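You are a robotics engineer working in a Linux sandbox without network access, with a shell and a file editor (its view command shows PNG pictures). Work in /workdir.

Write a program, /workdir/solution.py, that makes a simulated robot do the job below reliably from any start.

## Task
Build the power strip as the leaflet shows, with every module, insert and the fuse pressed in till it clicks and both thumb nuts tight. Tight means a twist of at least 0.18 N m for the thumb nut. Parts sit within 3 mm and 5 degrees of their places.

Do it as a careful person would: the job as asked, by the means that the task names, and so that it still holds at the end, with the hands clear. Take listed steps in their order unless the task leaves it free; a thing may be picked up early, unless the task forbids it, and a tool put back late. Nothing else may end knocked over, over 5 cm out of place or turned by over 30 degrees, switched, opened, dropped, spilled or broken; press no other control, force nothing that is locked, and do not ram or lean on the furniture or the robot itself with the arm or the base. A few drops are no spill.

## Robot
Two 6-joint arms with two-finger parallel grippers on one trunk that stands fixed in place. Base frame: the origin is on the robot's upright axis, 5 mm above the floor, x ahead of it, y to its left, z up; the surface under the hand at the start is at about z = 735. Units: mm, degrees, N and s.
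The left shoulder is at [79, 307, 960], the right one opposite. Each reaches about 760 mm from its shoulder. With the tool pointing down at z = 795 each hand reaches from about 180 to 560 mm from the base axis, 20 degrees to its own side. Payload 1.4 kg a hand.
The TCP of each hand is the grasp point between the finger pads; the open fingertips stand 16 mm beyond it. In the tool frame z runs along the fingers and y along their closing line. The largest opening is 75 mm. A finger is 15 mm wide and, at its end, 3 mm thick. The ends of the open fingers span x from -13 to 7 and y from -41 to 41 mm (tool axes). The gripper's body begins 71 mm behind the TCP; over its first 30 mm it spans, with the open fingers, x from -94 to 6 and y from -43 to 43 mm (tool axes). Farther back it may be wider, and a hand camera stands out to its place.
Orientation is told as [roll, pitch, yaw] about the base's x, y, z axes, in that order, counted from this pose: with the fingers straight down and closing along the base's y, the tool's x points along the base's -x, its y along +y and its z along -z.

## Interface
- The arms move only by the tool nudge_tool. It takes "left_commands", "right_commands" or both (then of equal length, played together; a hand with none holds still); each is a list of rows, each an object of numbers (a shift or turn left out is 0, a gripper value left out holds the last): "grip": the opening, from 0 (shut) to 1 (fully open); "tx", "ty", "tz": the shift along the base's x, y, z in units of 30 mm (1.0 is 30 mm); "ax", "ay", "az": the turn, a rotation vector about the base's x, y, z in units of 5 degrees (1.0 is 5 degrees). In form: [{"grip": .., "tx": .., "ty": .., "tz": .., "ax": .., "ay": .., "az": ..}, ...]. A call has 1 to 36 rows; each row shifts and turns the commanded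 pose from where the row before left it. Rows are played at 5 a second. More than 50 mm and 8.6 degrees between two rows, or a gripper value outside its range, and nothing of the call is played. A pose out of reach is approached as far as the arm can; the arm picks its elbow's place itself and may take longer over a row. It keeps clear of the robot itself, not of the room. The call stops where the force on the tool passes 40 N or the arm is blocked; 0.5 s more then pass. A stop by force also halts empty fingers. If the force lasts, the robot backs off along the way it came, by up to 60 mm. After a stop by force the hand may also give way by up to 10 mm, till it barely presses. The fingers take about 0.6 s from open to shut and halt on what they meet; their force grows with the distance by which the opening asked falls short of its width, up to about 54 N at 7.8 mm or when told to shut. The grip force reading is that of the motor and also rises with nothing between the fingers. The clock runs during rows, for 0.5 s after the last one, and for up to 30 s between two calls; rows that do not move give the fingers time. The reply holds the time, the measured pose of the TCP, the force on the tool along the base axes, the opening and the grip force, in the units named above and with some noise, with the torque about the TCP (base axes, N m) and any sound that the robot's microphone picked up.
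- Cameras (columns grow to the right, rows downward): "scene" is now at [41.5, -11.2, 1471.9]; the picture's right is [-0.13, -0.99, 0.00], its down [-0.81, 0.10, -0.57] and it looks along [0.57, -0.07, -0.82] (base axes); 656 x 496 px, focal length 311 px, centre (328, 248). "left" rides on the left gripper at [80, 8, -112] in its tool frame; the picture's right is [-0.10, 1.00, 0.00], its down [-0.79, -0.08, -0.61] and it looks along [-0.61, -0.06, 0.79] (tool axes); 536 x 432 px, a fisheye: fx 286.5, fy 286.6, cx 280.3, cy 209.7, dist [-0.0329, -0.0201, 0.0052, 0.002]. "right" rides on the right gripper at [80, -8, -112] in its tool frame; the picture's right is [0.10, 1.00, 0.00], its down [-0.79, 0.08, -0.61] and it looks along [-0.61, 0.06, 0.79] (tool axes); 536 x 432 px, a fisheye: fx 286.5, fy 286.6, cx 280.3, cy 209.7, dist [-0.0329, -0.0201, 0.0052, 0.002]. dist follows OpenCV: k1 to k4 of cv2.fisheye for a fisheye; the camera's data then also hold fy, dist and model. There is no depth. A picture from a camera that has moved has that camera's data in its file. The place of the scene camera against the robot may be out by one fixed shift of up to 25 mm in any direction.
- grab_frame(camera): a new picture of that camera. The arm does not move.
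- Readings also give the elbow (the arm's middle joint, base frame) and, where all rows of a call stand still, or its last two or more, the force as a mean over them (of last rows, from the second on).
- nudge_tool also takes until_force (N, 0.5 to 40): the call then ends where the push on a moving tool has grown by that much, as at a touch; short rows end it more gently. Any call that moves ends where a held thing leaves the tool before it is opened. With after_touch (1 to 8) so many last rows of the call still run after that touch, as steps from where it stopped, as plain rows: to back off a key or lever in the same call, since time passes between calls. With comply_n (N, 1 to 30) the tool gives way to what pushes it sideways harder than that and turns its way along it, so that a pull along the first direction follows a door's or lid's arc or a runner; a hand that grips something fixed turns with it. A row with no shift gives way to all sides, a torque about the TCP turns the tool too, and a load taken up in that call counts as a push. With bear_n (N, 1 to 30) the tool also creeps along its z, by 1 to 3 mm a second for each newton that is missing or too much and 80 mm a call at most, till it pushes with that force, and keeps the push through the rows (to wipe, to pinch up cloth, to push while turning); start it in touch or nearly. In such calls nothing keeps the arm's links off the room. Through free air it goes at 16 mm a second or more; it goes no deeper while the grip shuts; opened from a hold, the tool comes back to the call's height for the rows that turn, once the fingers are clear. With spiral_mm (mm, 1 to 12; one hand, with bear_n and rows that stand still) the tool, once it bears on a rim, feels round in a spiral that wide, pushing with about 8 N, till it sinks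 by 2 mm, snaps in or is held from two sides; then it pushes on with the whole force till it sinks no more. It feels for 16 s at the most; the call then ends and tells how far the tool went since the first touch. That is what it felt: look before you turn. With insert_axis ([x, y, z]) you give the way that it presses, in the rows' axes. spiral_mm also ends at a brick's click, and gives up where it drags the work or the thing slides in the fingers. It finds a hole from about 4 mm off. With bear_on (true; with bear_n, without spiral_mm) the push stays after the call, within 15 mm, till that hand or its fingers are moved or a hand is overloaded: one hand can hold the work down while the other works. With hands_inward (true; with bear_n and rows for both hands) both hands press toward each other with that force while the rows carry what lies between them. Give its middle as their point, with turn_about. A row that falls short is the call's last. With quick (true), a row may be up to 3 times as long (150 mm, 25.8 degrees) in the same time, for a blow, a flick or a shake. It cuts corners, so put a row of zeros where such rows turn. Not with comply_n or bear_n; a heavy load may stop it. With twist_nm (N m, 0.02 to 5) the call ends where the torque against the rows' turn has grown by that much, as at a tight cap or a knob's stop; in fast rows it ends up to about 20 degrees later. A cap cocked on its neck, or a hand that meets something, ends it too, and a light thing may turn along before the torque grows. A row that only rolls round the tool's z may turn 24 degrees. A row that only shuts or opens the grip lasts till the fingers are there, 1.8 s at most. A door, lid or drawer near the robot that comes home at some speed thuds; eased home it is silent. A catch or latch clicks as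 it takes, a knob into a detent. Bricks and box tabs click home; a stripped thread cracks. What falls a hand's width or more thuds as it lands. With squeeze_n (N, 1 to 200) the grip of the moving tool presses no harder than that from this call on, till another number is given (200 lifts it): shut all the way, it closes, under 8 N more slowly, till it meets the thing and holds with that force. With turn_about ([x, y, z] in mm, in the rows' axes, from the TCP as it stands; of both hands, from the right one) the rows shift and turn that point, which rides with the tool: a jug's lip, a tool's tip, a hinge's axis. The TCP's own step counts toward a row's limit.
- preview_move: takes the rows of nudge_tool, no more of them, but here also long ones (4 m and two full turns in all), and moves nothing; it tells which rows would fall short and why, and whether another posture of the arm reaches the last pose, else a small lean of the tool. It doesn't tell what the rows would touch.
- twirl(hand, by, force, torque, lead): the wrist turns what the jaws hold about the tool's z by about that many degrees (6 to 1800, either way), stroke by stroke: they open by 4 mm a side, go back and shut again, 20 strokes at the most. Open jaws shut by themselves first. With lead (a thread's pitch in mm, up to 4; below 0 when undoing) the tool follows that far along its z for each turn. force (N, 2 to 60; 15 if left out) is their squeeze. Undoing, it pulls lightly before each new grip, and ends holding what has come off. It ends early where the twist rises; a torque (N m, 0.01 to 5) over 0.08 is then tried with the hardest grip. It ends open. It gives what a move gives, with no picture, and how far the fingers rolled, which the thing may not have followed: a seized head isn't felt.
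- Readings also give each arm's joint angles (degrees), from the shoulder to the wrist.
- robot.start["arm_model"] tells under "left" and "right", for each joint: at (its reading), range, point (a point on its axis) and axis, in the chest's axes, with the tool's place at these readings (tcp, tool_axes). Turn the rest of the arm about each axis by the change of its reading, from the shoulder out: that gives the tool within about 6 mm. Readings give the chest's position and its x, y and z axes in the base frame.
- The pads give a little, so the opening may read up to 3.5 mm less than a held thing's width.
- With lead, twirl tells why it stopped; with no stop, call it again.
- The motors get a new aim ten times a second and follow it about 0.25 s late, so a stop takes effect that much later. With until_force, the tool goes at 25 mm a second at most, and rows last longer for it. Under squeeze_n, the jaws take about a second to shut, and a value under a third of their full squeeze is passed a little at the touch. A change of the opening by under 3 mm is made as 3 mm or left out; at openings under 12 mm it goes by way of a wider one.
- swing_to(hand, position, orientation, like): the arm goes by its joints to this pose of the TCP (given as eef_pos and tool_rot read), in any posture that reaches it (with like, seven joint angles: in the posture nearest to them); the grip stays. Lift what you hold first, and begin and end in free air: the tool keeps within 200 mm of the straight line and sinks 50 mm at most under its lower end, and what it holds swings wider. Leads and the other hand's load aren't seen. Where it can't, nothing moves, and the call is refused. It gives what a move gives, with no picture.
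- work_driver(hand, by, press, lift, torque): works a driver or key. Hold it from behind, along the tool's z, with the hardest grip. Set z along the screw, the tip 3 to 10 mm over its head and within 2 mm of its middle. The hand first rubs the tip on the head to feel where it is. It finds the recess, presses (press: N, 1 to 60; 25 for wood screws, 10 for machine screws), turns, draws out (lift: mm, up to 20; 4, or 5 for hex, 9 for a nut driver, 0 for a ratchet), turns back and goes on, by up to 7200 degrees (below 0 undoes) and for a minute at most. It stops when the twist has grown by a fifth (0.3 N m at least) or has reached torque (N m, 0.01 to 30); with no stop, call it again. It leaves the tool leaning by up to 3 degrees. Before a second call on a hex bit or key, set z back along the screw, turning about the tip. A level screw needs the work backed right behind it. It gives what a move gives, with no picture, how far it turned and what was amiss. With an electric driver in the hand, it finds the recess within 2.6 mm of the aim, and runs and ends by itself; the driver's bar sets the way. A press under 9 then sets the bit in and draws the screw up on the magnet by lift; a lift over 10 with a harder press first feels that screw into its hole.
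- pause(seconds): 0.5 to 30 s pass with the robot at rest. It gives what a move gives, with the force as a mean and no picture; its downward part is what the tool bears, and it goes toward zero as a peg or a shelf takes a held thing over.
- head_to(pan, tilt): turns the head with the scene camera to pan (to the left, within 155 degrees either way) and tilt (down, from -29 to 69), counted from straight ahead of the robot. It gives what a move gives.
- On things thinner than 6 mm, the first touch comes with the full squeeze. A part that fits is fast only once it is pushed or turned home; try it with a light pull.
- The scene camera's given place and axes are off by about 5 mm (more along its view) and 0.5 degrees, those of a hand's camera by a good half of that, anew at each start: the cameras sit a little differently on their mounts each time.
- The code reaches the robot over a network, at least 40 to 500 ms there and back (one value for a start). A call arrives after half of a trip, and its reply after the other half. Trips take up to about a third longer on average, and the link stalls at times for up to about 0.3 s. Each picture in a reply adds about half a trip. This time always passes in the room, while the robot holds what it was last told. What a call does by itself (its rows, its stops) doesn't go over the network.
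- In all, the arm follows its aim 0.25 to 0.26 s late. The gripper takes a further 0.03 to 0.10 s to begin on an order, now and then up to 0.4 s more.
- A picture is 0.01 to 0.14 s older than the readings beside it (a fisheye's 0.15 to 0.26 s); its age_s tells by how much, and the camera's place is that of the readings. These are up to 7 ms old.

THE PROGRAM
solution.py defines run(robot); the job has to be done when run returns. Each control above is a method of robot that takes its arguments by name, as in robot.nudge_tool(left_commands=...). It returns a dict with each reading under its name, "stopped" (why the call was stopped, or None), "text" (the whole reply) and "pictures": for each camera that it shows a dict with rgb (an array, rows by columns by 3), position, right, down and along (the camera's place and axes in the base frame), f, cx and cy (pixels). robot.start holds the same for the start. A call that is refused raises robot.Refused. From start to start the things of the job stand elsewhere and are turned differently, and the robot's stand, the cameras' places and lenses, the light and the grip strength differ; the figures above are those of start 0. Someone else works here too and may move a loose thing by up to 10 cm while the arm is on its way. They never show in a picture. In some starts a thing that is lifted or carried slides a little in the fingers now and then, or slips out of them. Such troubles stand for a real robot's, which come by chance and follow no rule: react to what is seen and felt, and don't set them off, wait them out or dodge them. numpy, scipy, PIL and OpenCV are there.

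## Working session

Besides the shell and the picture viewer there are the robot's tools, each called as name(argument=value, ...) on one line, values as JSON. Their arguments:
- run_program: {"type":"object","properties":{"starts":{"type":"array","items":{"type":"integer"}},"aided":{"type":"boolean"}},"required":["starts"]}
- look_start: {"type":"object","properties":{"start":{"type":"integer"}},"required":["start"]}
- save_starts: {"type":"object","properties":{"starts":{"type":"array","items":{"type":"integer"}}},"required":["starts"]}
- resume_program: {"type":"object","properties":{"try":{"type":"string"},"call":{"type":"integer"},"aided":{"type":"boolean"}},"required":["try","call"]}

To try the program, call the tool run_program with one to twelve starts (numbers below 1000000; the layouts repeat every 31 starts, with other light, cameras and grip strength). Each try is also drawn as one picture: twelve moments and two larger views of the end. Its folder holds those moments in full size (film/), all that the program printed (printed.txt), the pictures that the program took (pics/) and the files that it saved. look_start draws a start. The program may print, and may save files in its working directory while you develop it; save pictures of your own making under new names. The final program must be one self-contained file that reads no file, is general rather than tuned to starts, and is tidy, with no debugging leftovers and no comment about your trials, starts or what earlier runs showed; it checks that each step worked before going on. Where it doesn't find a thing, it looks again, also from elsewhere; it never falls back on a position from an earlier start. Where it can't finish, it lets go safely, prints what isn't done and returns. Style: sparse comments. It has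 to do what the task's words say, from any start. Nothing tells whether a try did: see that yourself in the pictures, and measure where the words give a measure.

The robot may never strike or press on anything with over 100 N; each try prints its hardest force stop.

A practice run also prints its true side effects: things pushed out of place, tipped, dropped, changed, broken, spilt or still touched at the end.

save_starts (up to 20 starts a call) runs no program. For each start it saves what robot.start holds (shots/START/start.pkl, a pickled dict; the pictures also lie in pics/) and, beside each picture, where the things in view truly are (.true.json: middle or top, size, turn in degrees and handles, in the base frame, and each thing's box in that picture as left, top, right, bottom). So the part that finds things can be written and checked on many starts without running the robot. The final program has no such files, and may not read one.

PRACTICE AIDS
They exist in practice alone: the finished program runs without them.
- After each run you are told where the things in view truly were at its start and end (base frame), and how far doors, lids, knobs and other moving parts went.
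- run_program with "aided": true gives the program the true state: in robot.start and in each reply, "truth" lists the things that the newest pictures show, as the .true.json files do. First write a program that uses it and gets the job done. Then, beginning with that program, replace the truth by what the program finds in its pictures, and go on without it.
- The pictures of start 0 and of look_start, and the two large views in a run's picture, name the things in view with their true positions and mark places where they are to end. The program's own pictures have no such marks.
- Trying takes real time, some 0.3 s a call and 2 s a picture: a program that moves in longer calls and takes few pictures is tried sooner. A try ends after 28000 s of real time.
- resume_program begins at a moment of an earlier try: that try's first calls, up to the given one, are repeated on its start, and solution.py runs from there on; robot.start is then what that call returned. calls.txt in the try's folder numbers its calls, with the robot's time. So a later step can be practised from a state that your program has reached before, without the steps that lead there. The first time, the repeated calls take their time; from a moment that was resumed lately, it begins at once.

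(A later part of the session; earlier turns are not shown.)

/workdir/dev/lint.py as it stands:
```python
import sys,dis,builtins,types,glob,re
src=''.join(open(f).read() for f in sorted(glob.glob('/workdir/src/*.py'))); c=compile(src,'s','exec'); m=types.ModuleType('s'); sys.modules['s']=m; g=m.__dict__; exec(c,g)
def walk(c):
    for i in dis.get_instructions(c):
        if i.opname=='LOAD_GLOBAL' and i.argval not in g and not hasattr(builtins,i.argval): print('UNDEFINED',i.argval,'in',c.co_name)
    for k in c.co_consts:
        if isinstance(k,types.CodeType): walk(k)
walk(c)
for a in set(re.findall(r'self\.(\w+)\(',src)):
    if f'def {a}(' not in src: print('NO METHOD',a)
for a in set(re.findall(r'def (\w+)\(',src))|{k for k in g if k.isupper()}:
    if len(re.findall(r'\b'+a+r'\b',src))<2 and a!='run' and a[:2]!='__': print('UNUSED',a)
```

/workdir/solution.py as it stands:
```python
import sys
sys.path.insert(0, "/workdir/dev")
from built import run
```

run_program(starts=[196,197,198,199,200,201,202,203,205,207], aided=true)

```text
start 196: the program ran to its end; ended at 4397 s after 1443 calls; force stops 0; side effects: strip cover is still touched; picture: runs/066_start196/film.png
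truly, at the start (base frame, mm): module channel middle [513.0, 12.0, 762.0], turned -107.0 degrees; end block middle [640.0, 95.0, 750.0], turned -158.0 degrees; end block middle [293.0, -99.0, 750.0], turned 14.0 degrees; strip cover middle [395.0, -7.0, 746.0], turned -109.0 degrees; fuse module middle [314.0, -444.0, 753.0], turned 75.0 degrees; mains module middle [625.0, 224.0, 753.0], turned -133.0 degrees; mains module middle [391.0, -267.0, 753.0], turned 147.0 degrees; mains module middle [317.0, -277.0, 753.0], turned -23.0 degrees; charger module middle [500.0, 417.0, 753.0], turned -153.0 degrees; data module middle [443.0, 214.0, 753.0], turned 152.0 degrees; data insert middle [514.0, 241.0, 743.0], turned 112.0 degrees; data insert middle [748.0, 215.0, 743.0], turned 172.0 degrees; fuse carrier middle [538.0, -450.0, 744.0], turned -26.0 degrees; thumb nut middle [318.0, 18.0, 743.0], turned -120.0 degrees; thumb nut middle [273.0, -165.0, 743.0], turned -38.0 degrees; fuse block middle [307.0, -346.0, 745.0], turned -102.0 degrees
truly, at the end (base frame, mm): module channel middle [510.0, 5.0, 762.0], turned -107.0 degrees; end block middle [467.0, -138.0, 756.0], turned -107.0 degrees; end block middle [553.0, 149.0, 756.0], turned 74.0 degrees; strip cover middle [513.0, 25.0, 791.0], turned -107.0 degrees; fuse module middle [542.0, 112.0, 758.0], turned 73.0 degrees; mains module middle [529.0, 69.0, 758.0], turned 73.0 degrees; mains module middle [516.0, 27.0, 758.0], turned -107.0 degrees; mains module middle [503.0, -16.0, 758.0], turned 73.0 degrees; charger module middle [490.0, -59.0, 759.0], turned 73.0 degrees; data module middle [477.0, -101.0, 758.0], turned -107.0 degrees; data insert middle [480.0, -92.0, 774.0], turned 73.0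 degrees; data insert middle [475.0, -111.0, 774.0], turned -107.0 degrees; fuse carrier middle [542.0, 112.0, 771.0], turned 70.0 degrees; thumb nut middle [318.0, 18.0, 743.0], turned -120.0 degrees; thumb nut middle [273.0, -165.0, 743.0], turned -38.0 degrees; power strip leaflet middle [756.0, -42.0, 869.0], turned -102.0 degrees
fuse module: the right arm stopped short: stopped in row 18: INJECTED left the tool
fuse module: the fuse module isn't where it should be
charger: the left arm stopped short: stopped in row 9: INJECTED left the tool
data module: the right arm stopped short: stopped in row 4: INJECTED left the tool
fuse: the right arm stopped short: stopped in row 9: INJECTED left the tool
blue insert: the left arm stopped short: stopped in row 1: INJECTED left the tool
yellow insert: the left arm stopped short: stopped in row 15: INJECTED left the tool
cover: the right arm stopped short: stopped in row 11: INJECTED left the tool
cover: the cover doesn't find its way in
cover: the cover doesn't find its way in
cover: the cover isn't where it should be
cover: the cover isn't where it should be
cover: the cover isn't where it should be
cover: the cover doesn't find its way in

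start 197: the program ran to its end; ended at 4432 s after 1329 calls; force stops 0; side effects: none; picture: runs/066_start197/film.png
truly, at the start (base frame, mm): module channel middle [523.0, 68.0, 760.0], turned -92.0 degrees; end block middle [391.0, 360.0, 747.0], turned 110.0 degrees; end block middle [457.0, -189.0, 747.0], turned 97.0 degrees; strip cover middle [420.0, 76.0, 743.0], turned -99.0 degrees; fuse module middle [307.0, -179.0, 751.0], turned 111.0 degrees; mains module middle [353.0, 203.0, 751.0], turned -77.0 degrees; mains module middle [629.0, -236.0, 751.0], turned -64.0 degrees; mains module middle [666.0, -366.0, 751.0], turned -69.0 degrees; charger module middle [518.0, 453.0, 751.0], turned -118.0 degrees; data module middle [561.0, 335.0, 751.0], turned -3.0 degrees; data insert middle [599.0, 450.0, 740.0], turned -139.0 degrees; data insert middle [628.0, 308.0, 740.0], turned 32.0 degrees; fuse carrier middle [609.0, -41.0, 740.0], turned -29.0 degrees; thumb nut middle [322.0, -12.0, 740.0], turned 86.0 degrees; thumb nut middle [332.0, -98.0, 740.0], turned -137.0 degrees; fuse block middle [370.0, -270.0, 742.0], turned -97.0 degrees
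truly, at the end (base frame, mm): module channel middle [523.0, 68.0, 760.0], turned -92.0 degrees; end block middle [517.0, -98.0, 754.0], turned -92.0 degrees; strip cover middle [523.0, 67.0, 764.0], turned -92.0 degrees; fuse module middle [528.0, 191.0, 757.0], turned 88.0 degrees; mains module middle [526.0, 142.0, 757.0], turned -92.0 degrees; mains module middle [524.0, 93.0, 757.0], turned -93.0 degrees; mains module middle [522.0, 43.0, 758.0], turned -93.0 degrees; charger module middle [520.0, -6.0, 757.0], turned -92.0 degrees; data module middle [519.0, -55.0, 757.0], turned -92.0 degrees; data insert middle [519.0, -44.0, 774.0], turned -92.0 degrees; data insert middle [518.0, -66.0, 774.0], turned -93.0 degrees; fuse carrier middle [438.0, 206.0, 749.0], turned -56.0 degrees; thumb nut middle [530.0, 234.0, 788.0], turned -133.0 degrees; thumb nut middle [517.0, -98.0, 788.0], turned -19.0 degrees; fuse block middle [370.0, -270.0, 742.0], turned -97.0 degrees; power strip leaflet middle [772.0, 29.0, 865.0], turned -99.0 degrees
truly, parts that move: welcome box left lid wing turns from 90 (shut) to 0 (open) degrees: 0 at the start, 0 to 0 on the way, 0 at the end
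fuse module: the left arm stopped short: stopped in row 1: INJECTED left the tool
white module: the left arm stopped short: stopped in row 0: INJECTED left the tool
charger: the left arm stopped short: stopped in row 15: INJECTED left the tool
end block: the left arm stopped short: stopped in row 24: INJECTED left the tool
end block: the end block isn't where it should be
end block: the end block isn't where it should be
end block: the right arm stopped short: stopped in row 22: INJECTED left the tool
fuse: the left arm stopped short: stopped in row 13: INJECTED left the tool
fuse: the fuse isn't to be found
fuse: the fuse isn't to be found
fuse: the fuse isn't to be found
fuse: the fuse isn't to be found
fuse: the fuse isn't to be found
fuse: the fuse isn't to be found
blue insert: something is in the way of the blue insert
blue insert: the left arm stopped short: stopped in row 7: INJECTED left the tool
blue insert: the blue insert lies otherwise than planned
cover: the cover isn't where it should be
cover: the left arm stopped short: stopped in row 1: INJECTED left the tool
nut: the left arm stopped short: stopped in row 1: INJECTED left the tool
nut: the right arm stopped short: stopped in row 5: INJECTED left the tool

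start 198: the program ran to its end; ended at 474 s after 159 calls; force stops 0; side effects: none; picture: runs/066_start198/film.png
truly, at the start (base frame, mm): module channel middle [468.0, -87.0, 774.0], turned -104.0 degrees; end block middle [517.0, 250.0, 761.0], turned -6.0 degrees; end block middle [315.0, -418.0, 761.0], turned 147.0 degrees; strip cover middle [245.0, -166.0, 756.0], turned -108.0 degrees; fuse module middle [585.0, -419.0, 764.0], turned 122.0 degrees; mains module middle [682.0, 137.0, 764.0], turned 133.0 degrees; mains module middle [329.0, -331.0, 764.0], turned -49.0 degrees; mains module middle [492.0, -427.0, 764.0], turned -161.0 degrees; charger module middle [500.0, 142.0, 764.0], turned -62.0 degrees; data module middle [430.0, 210.0, 764.0], turned 113.0 degrees; data insert middle [330.0, 161.0, 753.0], turned -129.0 degrees; data insert middle [579.0, 124.0, 753.0], turned 79.0 degrees; fuse carrier middle [217.0, -497.0, 754.0], turned 118.0 degrees; thumb nut middle [301.0, 107.0, 753.0], turned 86.0 degrees; thumb nut middle [376.0, 4.0, 753.0], turned -180.0 degrees; fuse block middle [248.0, -405.0, 756.0], turned -104.0 degrees
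truly, at the end (base frame, mm): module channel middle [468.0, -87.0, 774.0], turned -104.0 degrees; end block middle [517.0, 250.0, 761.0], turned -6.0 degrees; end block middle [315.0, -418.0, 761.0], turned 147.0 degrees; strip cover middle [245.0, -166.0, 756.0], turned -108.0 degrees; fuse module middle [491.0, -78.0, 784.0], turned -129.0 degrees; mains module middle [682.0, 137.0, 764.0], turned 133.0 degrees; mains module middle [329.0, -331.0, 764.0], turned -49.0 degrees; mains module middle [492.0, -427.0, 764.0], turned -161.0 degrees; charger module middle [500.0, 142.0, 764.0], turned -62.0 degrees; data module middle [430.0, 210.0, 764.0], turned 113.0 degrees; data insert middle [330.0, 161.0, 753.0], turned -129.0 degrees; data insert middle [579.0, 124.0, 753.0], turned 79.0 degrees; thumb nut middle [301.0, 107.0, 753.0], turned 86.0 degrees; thumb nut middle [376.0, 4.0, 753.0], turned -180.0 degrees; power strip leaflet middle [662.0, -137.0, 878.0], turned -102.0 degrees; fuse block middle [248.0, -405.0, 756.0], turned -104.0 degrees
fuse module: the right arm stopped short: stopped in row 25: INJECTED left the tool
fuse module: the fuse module isn't where it should be
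fuse module: the fuse module isn't where it should be
fuse module: the fuse module isn't where it should be
fuse module: the fuse module isn't where it should be
fuse module: the fuse module isn't where it should be
fuse module: the fuse module isn't where it should be

start 199: the program ran to its end; ended at 2076 s after 847 calls; force stops 0; side effects: none; picture: runs/066_start199/film.png
truly, at the start (base frame, mm): module channel middle [483.0, 43.0, 773.0], turned -89.0 degrees; end block middle [477.0, 405.0, 760.0], turned -130.0 degrees; end block middle [324.0, -56.0, 760.0], turned 27.0 degrees; strip cover middle [396.0, 39.0, 756.0], turned 88.0 degrees; fuse module middle [271.0, -303.0, 763.0], turned -84.0 degrees; mains module middle [281.0, 250.0, 763.0], turned 50.0 degrees; mains module middle [569.0, -434.0, 763.0], turned 79.0 degrees; mains module middle [319.0, -195.0, 763.0], turned -120.0 degrees; charger module middle [568.0, 148.0, 763.0], turned 111.0 degrees; data module middle [526.0, 305.0, 763.0], turned -131.0 degrees; data insert middle [453.0, 294.0, 753.0], turned -61.0 degrees; data insert middle [272.0, 89.0, 753.0], turned -98.0 degrees; fuse carrier middle [497.0, -201.0, 754.0], turned 134.0 degrees; thumb nut middle [330.0, -259.0, 753.0], turned 113.0 degrees; thumb nut middle [322.0, 44.0, 753.0], turned 34.0 degrees; fuse block middle [351.0, -320.0, 767.0], turned 91.0 degrees
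truly, at the end (base frame, mm): module channel middle [483.0, 43.0, 773.0], turned -89.0 degrees; end block middle [480.0, 202.0, 766.0], turned 91.0 degrees; strip cover middle [483.0, 43.0, 776.0], turned 91.0 degrees; fuse module middle [480.0, 161.0, 769.0], turned 91.0 degrees; mains module middle [482.0, 114.0, 769.0], turned -89.0 degrees; mains module middle [483.0, 66.0, 769.0], turned 91.0 degrees; mains module middle [484.0, 19.0, 769.0], turned -89.0 degrees; charger module middle [485.0, -28.0, 769.0], turned 91.0 degrees; data module middle [486.0, -75.0, 769.0], turned -88.0 degrees; data insert middle [486.0, -64.0, 786.0], turned 92.0 degrees; data insert middle [486.0, -86.0, 786.0], turned 92.0 degrees; fuse carrier middle [480.0, 161.0, 783.0], turned -157.0 degrees; thumb nut middle [487.0, -117.0, 799.0], turned -1.0 degrees; thumb nut middle [480.0, 202.0, 799.0], turned 37.0 degrees; fuse block middle [351.0, -320.0, 767.0], turned 91.0 degrees; power strip leaflet middle [707.0, 48.0, 878.0], turned -89.0 degrees
fuse module: the left arm stopped short: stopped in row 0: INJECTED left the tool
fuse module: the fuse module isn't where it should be
white module: the left arm stopped short: stopped in row 0: INJECTED left the tool
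end block: the left arm stopped short: stopped in row 8: INJECTED left the tool
end block: the left arm stopped short: stopped in row 9: INJECTED left the tool
end block: the end block isn't where it should be
end block: the end block isn't where it should be
blue insert: the left arm stopped short: stopped in row 13: INJECTED left the tool
yellow insert: the right arm stopped short: stopped in row 12: INJECTED left the tool
cover: the right arm stopped short: stopped in row 4: INJECTED left the tool
nut: the left arm stopped short: stopped in row 1: INJECTED left the tool
nut: the right arm stopped short: stopped in row 0: INJECTED left the tool

start 200: the program ran to its end; ended at 1800 s after 703 calls; force stops 0; side effects: none; picture: runs/066_start200/film.png
truly, at the start (base frame, mm): module channel middle [473.0, -47.0, 763.0], turned -90.0 degrees; end block middle [236.0, 289.0, 750.0], turned 77.0 degrees; end block middle [469.0, -456.0, 750.0], turned 54.0 degrees; strip cover middle [302.0, -32.0, 746.0], turned -94.0 degrees; fuse module middle [228.0, -292.0, 753.0], turned -103.0 degrees; mains module middle [277.0, 374.0, 753.0], turned 5.0 degrees; mains module middle [484.0, -330.0, 753.0], turned 21.0 degrees; mains module middle [218.0, -113.0, 753.0], turned -104.0 degrees; charger module middle [344.0, 238.0, 753.0], turned 3.0 degrees; data module middle [473.0, 189.0, 753.0], turned -96.0 degrees; data insert middle [383.0, -56.0, 743.0], turned -87.0 degrees; data insert middle [515.0, 319.0, 743.0], turned -60.0 degrees; fuse carrier middle [252.0, -468.0, 743.0], turned -52.0 degrees; thumb nut middle [424.0, 303.0, 743.0], turned -121.0 degrees; thumb nut middle [238.0, 32.0, 743.0], turned 172.0 degrees; fuse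 block middle [276.0, -374.0, 745.0], turned -95.0 degrees
truly, at the end (base frame, mm): module channel middle [473.0, -47.0, 763.0], turned -90.0 degrees; end block middle [472.0, 112.0, 756.0], turned -90.0 degrees; strip cover middle [473.0, -47.0, 766.0], turned -90.0 degrees; fuse module middle [473.0, 72.0, 759.0], turned 90.0 degrees; mains module middle [473.0, 24.0, 759.0], turned -90.0 degrees; mains module middle [473.0, -23.0, 759.0], turned 90.0 degrees; mains module middle [473.0, -70.0, 759.0], turned 90.0 degrees; charger module middle [473.0, -118.0, 759.0], turned -90.0 degrees; data module middle [474.0, -165.0, 759.0], turned -89.0 degrees; data insert middle [473.0, -154.0, 776.0], turned -90.0 degrees; data insert middle [474.0, -176.0, 776.0], turned -90.0 degrees; fuse carrier middle [473.0, 72.0, 773.0], turned -87.0 degrees; thumb nut middle [472.0, 113.0, 788.0], turned 149.0 degrees; thumb nut middle [430.0, -197.0, 747.0], turned -165.0 degrees; fuse block middle [276.0, -374.0, 745.0], turned -95.0 degrees; power strip leaflet middle [676.0, -49.0, 868.0], turned -93.0 degrees
white module: the left arm stopped short: stopped in row 0: INJECTED left the tool
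red module: the right arm stopped short: stopped in row 5: INJECTED left the tool
data module: the left arm stopped short: stopped in row 12: INJECTED left the tool
end block: the left arm stopped short: stopped in row 15: INJECTED left the tool
end block: the right arm stopped short: stopped in row 6: INJECTED left the tool
yellow insert: the left arm stopped short: stopped in row 13: INJECTED left the tool
cover: the right arm stopped short: stopped in row 6: INJECTED left the tool
nut: the right arm stopped short: stopped in row 24: INJECTED left the tool
nut: the nut isn't where it should be
nut: the nut isn't where it should be
nut: the nut isn't where it should be
nut: the nut isn't where it should be
nut: the nut isn't where it should be
nut: the nut isn't where it should be

start 201: the program ran to its end; ended at 2520 s after 607 calls; force stops 0; side effects: none; picture: runs/066_start201/film.png
truly, at the start (base frame, mm): module channel middle [481.0, 46.0, 767.0], turned -96.0 degrees; end block middle [416.0, 438.0, 755.0], turned -75.0 degrees; end block middle [425.0, -189.0, 755.0], turned 27.0 degrees; strip cover middle [364.0, -10.0, 750.0], turned -97.0 degrees; fuse module middle [273.0, -70.0, 758.0], turned 121.0 degrees; mains module middle [578.0, 59.0, 758.0], turned -117.0 degrees; mains module middle [403.0, -366.0, 758.0], turned 146.0 degrees; mains module middle [513.0, -214.0, 758.0], turned 154.0 degrees; charger module middle [613.0, 338.0, 758.0], turned -180.0 degrees; data module middle [326.0, 457.0, 758.0], turned 1.0 degrees; data insert middle [478.0, 394.0, 747.0], turned 154.0 degrees; data insert middle [414.0, 256.0, 747.0], turned 158.0 degrees; fuse carrier middle [563.0, -69.0, 748.0], turned -74.0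 degrees; thumb nut middle [449.0, 301.0, 747.0], turned -123.0 degrees; thumb nut middle [247.0, -216.0, 747.0], turned 30.0 degrees; visiting cards middle [303.0, -526.0, 749.0], turned 0.0 degrees
truly, at the end (base frame, mm): module channel middle [480.0, 48.0, 767.0], turned -96.0 degrees; end block middle [416.0, 438.0, 755.0], turned -75.0 degrees; end block middle [425.0, -189.0, 755.0], turned 27.0 degrees; strip cover middle [364.0, -10.0, 750.0], turned -97.0 degrees; fuse module middle [493.0, 169.0, 764.0], turned 84.0 degrees; mains module middle [488.0, 120.0, 764.0], turned 83.0 degrees; mains module middle [483.0, 72.0, 764.0], turned 84.0 degrees; mains module middle [534.0, -72.0, 762.0], turned -177.0 degrees; charger module middle [613.0, 338.0, 758.0], turned -180.0 degrees; data module middle [326.0, 457.0, 758.0], turned 1.0 degrees; data insert middle [478.0, 394.0, 747.0], turned 154.0 degrees; data insert middle [414.0, 256.0, 747.0], turned 158.0 degrees; fuse carrier middle [608.0, -44.0, 748.0], turned -175.0 degrees; thumb nut middle [449.0, 301.0, 747.0], turned -123.0 degrees; thumb nut middle [247.0, -216.0, 747.0], turned 30.0 degrees; power strip leaflet middle [717.0, -6.0, 872.0], turned -96.0 degrees
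white module: the right arm stopped short: stopped in row 16: INJECTED left the tool
white module: the white module isn't where it should be
red module: the right arm stopped short: stopped in row 2: INJECTED left the tool
white module: the white module isn't where it should be
white module: the white module is stuck in the channel
white module: the white module doesn't sit in its place
white module: the white module isn't where it should be
white module: the white module is stuck in the channel
white module: the white module doesn't sit in its place
white module: the white module isn't where it should be

start 202: the program ran to its end; ended at 2011 s after 785 calls; force stops 0; side effects: none; picture: runs/066_start202/film.png
truly, at the start (base frame, mm): module channel middle [520.0, -46.0, 769.0], turned -104.0 degrees; end block middle [740.0, 342.0, 756.0], turned 78.0 degrees; end block middle [276.0, -214.0, 756.0], turned -33.0 degrees; strip cover middle [410.0, -8.0, 751.0], turned -104.0 degrees; fuse module middle [643.0, -375.0, 759.0], turned -179.0 degrees; mains module middle [548.0, 313.0, 759.0], turned 89.0 degrees; mains module middle [547.0, -385.0, 759.0], turned -58.0 degrees; mains module middle [302.0, -444.0, 759.0], turned 171.0 degrees; charger module middle [756.0, 200.0, 759.0], turned 172.0 degrees; data module middle [351.0, 151.0, 759.0], turned -97.0 degrees; data insert middle [655.0, 158.0, 748.0], turned -18.0 degrees; data insert middle [579.0, 210.0, 748.0], turned -36.0 degrees; fuse carrier middle [508.0, -495.0, 748.0], turned -172.0 degrees; thumb nut middle [522.0, 212.0, 748.0], turned -51.0 degrees; thumb nut middle [327.0, 28.0, 748.0], turned 72.0 degrees; fuse block middle [329.0, -349.0, 750.0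], turned -102.0 degrees
truly, at the end (base frame, mm): 
charger: the charger isn't where it should be
end block: the left arm stopped short: stopped in row 1: INJECTED left the tool
end block: the left arm stopped short: stopped in row 20: INJECTED left the tool
fuse: the right arm stopped short: stopped in row 6: INJECTED left the tool
nut: the left arm stopped short: stopped in row 3: INJECTED left the tool
nut: the right arm stopped short: stopped in row 2: INJECTED left the tool

start 203: the program ran to its end; ended at 536 s after 191 calls; force stops 0; side effects: none; picture: runs/066_start203/film.png
truly, at the start (base frame, mm): module channel middle [527.0, 267.0, 778.0], turned -74.0 degrees; end block middle [413.0, 562.0, 765.0], turned -108.0 degrees; end block middle [420.0, -83.0, 765.0], turned -13.0 degrees; strip cover middle [421.0, 278.0, 760.0], turned 104.0 degrees; fuse module middle [770.0, -111.0, 768.0], turned 16.0 degrees; mains module middle [400.0, 658.0, 768.0], turned -165.0 degrees; mains module middle [495.0, -214.0, 768.0], turned -63.0 degrees; mains module middle [683.0, 25.0, 768.0], turned 25.0 degrees; charger module middle [258.0, 597.0, 768.0], turned 145.0 degrees; data module middle [604.0, 373.0, 768.0], turned -87.0 degrees; data insert middle [475.0, 502.0, 757.0], turned -10.0 degrees; data insert middle [554.0, 510.0, 757.0], turned 6.0 degrees; fuse carrier middle [425.0, 17.0, 758.0], turned -85.0 degrees; thumb nut middle [287.0, 379.0, 757.0], turned -171.0 degrees; thumb nut middle [351.0, 298.0, 757.0], turned -133.0 degrees; visiting cards middle [543.0, -303.0, 759.0], turned 20.0 degrees
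truly, at the end (base frame, mm): module channel middle [527.0, 267.0, 778.0], turned -74.0 degrees; end block middle [413.0, 562.0, 765.0], turned -108.0 degrees; end block middle [420.0, -83.0, 765.0], turned -13.0 degrees; strip cover middle [421.0, 278.0, 760.0], turned 104.0 degrees; fuse module middle [493.0, 392.0, 787.0], turned -75.0 degrees; mains module middle [400.0, 658.0, 768.0], turned -165.0 degrees; mains module middle [495.0, -214.0, 768.0], turned -63.0 degrees; mains module middle [685.0, 23.0, 768.0], turned 27.0 degrees; data module middle [604.0, 373.0, 768.0], turned -87.0 degrees; data insert middle [475.0, 502.0, 757.0], turned -10.0 degrees; data insert middle [554.0, 510.0, 757.0], turned 6.0 degrees; fuse carrier middle [425.0, 17.0, 758.0], turned -85.0 degrees; thumb nut middle [287.0, 379.0, 757.0], turned -171.0 degrees; thumb nut middle [351.0, 298.0, 757.0], turned -133.0 degrees; power strip leaflet middle [768.0, 315.0, 882.0], turned -77.0 degrees; visiting cards middle [543.0, -303.0, 759.0], turned 20.0 degrees
fuse module: the right arm stopped short: stopped in row 6: INJECTED left the tool
fuse module: the left arm stopped short: stopped in row 8 (left hand): the held thing left the tool; the commanded pose is now the measured one
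fuse module: the fingers missed the fuse module
fuse module: the fingers missed the fuse module
fuse module: the fingers missed the fuse module
fuse module: the fuse module isn't where it should be
fuse module: the fuse module isn't where it should be

start 205: the program ran to its end; ended at 503 s after 160 calls; force stops 0; side effects: none; picture: runs/066_start205/film.png
truly, at the start (base frame, mm): module channel middle [501.0, 73.0, 768.0], turned -84.0 degrees; end block middle [437.0, 388.0, 755.0], turned -64.0 degrees; end block middle [350.0, -150.0, 755.0], turned 110.0 degrees; strip cover middle [386.0, 138.0, 750.0], turned 92.0 degrees; fuse module middle [309.0, -53.0, 758.0], turned 131.0 degrees; mains module middle [507.0, 398.0, 758.0], turned 0.0 degrees; mains module middle [447.0, -393.0, 758.0], turned 104.0 degrees; mains module middle [593.0, -248.0, 758.0], turned -58.0 degrees; charger module middle [556.0, 245.0, 758.0], turned -85.0 degrees; data module middle [481.0, 482.0, 758.0], turned 63.0 degrees; data insert middle [343.0, 422.0, 747.0], turned 137.0 degrees; data insert middle [281.0, 132.0, 747.0], turned -77.0 degrees; fuse carrier middle [510.0, -175.0, 748.0], turned -78.0 degrees; thumb nut middle [279.0, 285.0, 748.0], turned 89.0 degrees; thumb nut middle [588.0, -37.0, 748.0], turned 178.0 degrees; visiting cards middle [424.0, -498.0, 750.0], turned 12.0 degrees
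truly, at the end (base frame, mm): module channel middle [501.0, 73.0, 768.0], turned -84.0 degrees; end block middle [437.0, 388.0, 755.0], turned -64.0 degrees; end block middle [350.0, -150.0, 755.0], turned 110.0 degrees; strip cover middle [386.0, 138.0, 750.0], turned 92.0 degrees; fuse module middle [477.0, 200.0, 777.0], turned 99.0 degrees; mains module middle [507.0, 398.0, 758.0], turned 0.0 degrees; mains module middle [447.0, -393.0, 758.0], turned 104.0 degrees; mains module middle [593.0, -248.0, 758.0], turned -58.0 degrees; charger module middle [556.0, 245.0, 758.0], turned -85.0 degrees; data module middle [481.0, 482.0, 758.0], turned 63.0 degrees; data insert middle [343.0, 422.0, 747.0], turned 137.0 degrees; data insert middle [281.0, 132.0, 747.0], turned -77.0 degrees; fuse carrier middle [510.0, -175.0, 748.0], turned -78.0 degrees; thumb nut middle [279.0, 285.0, 748.0], turned 89.0 degrees; thumb nut middle [588.0, -37.0, 748.0], turned 178.0 degrees; power strip leaflet middle [722.0, 70.0, 873.0], turned -85.0 degrees
fuse module: the left arm stopped short: stopped in row 13: INJECTED left the tool
fuse module: the fuse module isn't where it should be
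fuse module: the fuse module isn't where it should be
fuse module: the fuse module isn't where it should be
fuse module: the fuse module isn't where it should be
fuse module: the fuse module isn't where it should be
fuse module: the fuse module isn't where it should be

start 207: the program ran to its end; ended at 2048 s after 799 calls; force stops 0; side effects: none; picture: runs/066_start207/film.png
truly, at the start (base frame, mm): module channel middle [489.0, 98.0, 762.0], turned 95.0 degrees; end block middle [291.0, 515.0, 750.0], turned 69.0 degrees; end block middle [320.0, -188.0, 750.0], turned -139.0 degrees; strip cover middle [367.0, 61.0, 746.0], turned -82.0 degrees; fuse module middle [504.0, -184.0, 753.0], turned -2.0 degrees; mains module middle [265.0, 355.0, 753.0], turned -78.0 degrees; mains module middle [315.0, -54.0, 753.0], turned 115.0 degrees; mains module middle [441.0, -322.0, 753.0], turned 176.0 degrees; charger module middle [301.0, 286.0, 753.0], turned 175.0 degrees; data module middle [412.0, 339.0, 753.0], turned 144.0 degrees; data insert middle [356.0, 415.0, 743.0], turned -99.0 degrees; data insert middle [519.0, 526.0, 743.0], turned 164.0 degrees; fuse carrier middle [520.0, -267.0, 744.0], turned 23.0 degrees; thumb nut middle [480.0, 343.0, 743.0], turned 11.0 degrees; thumb nut middle [387.0, -178.0, 743.0], turned 179.0 degrees; fuse block middle [356.0, -262.0, 745.0], turned -81.0 degrees
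truly, at the end (base frame, mm): module channel middle [488.0, 99.0, 762.0], turned 94.0 degrees; end block middle [500.0, -57.0, 756.0], turned -85.0 degrees; strip cover middle [488.0, 98.0, 765.0], turned -85.0 degrees; fuse module middle [497.0, -17.0, 759.0], turned 95.0 degrees; mains module middle [493.0, 29.0, 759.0], turned 95.0 degrees; mains module middle [490.0, 75.0, 759.0], turned 95.0 degrees; mains module middle [486.0, 122.0, 759.0], turned -86.0 degrees; charger module middle [483.0, 168.0, 759.0], turned 95.0 degrees; data module middle [479.0, 214.0, 759.0], turned 94.0 degrees; data insert middle [480.0, 203.0, 775.0], turned 94.0 degrees; data insert middle [478.0, 225.0, 775.0], turned 94.0 degrees; fuse carrier middle [497.0, -17.0, 772.0], turned 43.0 degrees; thumb nut middle [500.0, -57.0, 789.0], turned -106.0 degrees; thumb nut middle [550.0, 59.0, 743.0], turned -180.0 degrees; power strip leaflet middle [650.0, 126.0, 868.0], turned -82.0 degrees; visiting cards middle [392.0, -459.0, 746.0], turned -165.0 degrees
fuse module: the right arm stopped short: stopped in row 1: INJECTED left the tool
fuse module: the fuse module isn't where it should be
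white module: the right arm stopped short: stopped in row 11: INJECTED left the tool
data module: the left arm stopped short: stopped in row 2: INJECTED left the tool
end block: the right arm stopped short: stopped in row 5: INJECTED left the tool
end block: the left arm stopped short: stopped in row 9: INJECTED left the tool
fuse: the right arm stopped short: stopped in row 7: INJECTED left the tool
blue insert: the left arm stopped short: stopped in row 16: INJECTED left the tool
yellow insert: the left arm stopped short: stopped in row 15: INJECTED left the tool
cover: the left arm stopped short: stopped in row 0: INJECTED left the tool
nut: the right arm stopped short: stopped in row 10: INJECTED left the tool
nut: the left arm stopped short: stopped in row 16: INJECTED left the tool
nut: the nut isn't where it should be
nut: the nut isn't where it should be
nut: the nut isn't where it should be
nut: the nut isn't where it should be
nut: the nut isn't where it should be
nut: the nut isn't where it should be
```

```bash
cd /workdir && wc -l src/*.py && ls && ls dev && cat dev/build.sh && cat dev/sum.sh
```

```text
    86 src/a_geom.py
   144 src/b_shapes.py
   122 src/c_parts.py
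   235 src/d_vision.py
   145 src/e_arm.py
   249 src/f_belief.py
   186 src/g_find.py
   231 src/h_plan.py
   161 src/i_rig.py
   199 src/j_scout.py
   520 src/k_job.py
  2278 total
dev
pics
runs
shots
solution.py
src
start0
__pycache__
bi.py
bu.py
build.sh
built.py
cc.py
ch.py
ch2.py
cm.py
cr.py
dr.py
drop.py
e5.py
e6.py
ed.py
ekf3.py
fh.py
gm.py
go.sh
harness.py
ib.py
idm.py
idn.py
inject.py
ld.py
ld2.py
lf.py
lg.py
lib.py
lint.py
mont.py
mv.py
nls.py
nls2.py
ns.py
obs2.pkl
obs2b.pkl
obs5.pkl
ov.py
pfit.py
pk.py
pl1.py
pl2.py
pp.py
pr.py
pv.py
px.py
rm.py
rv.py
sc.py
sh.py
shp.py
sol_v1.py
sum.sh
sv.py
sv1.py
tc.py
truth.py
w96.py
wall.py
wall2.py
ws.py
#!/bin/bash
# build.sh            : src/*.py -> solution.py
# build.sh dev files  : src/*.py + files -> dev/built.py, solution.py imports it (so that states can be pickled)
cd /workdir
if [ $# -eq 0 ]; then cat src/*.py > solution.py; python3 -c "import solution" && wc -l solution.py; rm -rf __pycache__
else cat src/*.py $@ > dev/built.py; printf 'import sys\nsys.path.insert(0, "/workdir/dev")\nfrom built import run\n' > solution.py; (cd dev; python3 -c "import built"); fi
python3 /workdir/dev/lint.py
#!/bin/bash
for d in /workdir/runs/$1_*; do echo "$(basename $d) snaps $(grep -c "'snap'" $d/log.txt) wring $(grep -c 'wring.*True' $d/log.txt) troubles $(grep -c TROUBLE $d/log.txt) $(grep ^END $d/log.txt)"; done
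```

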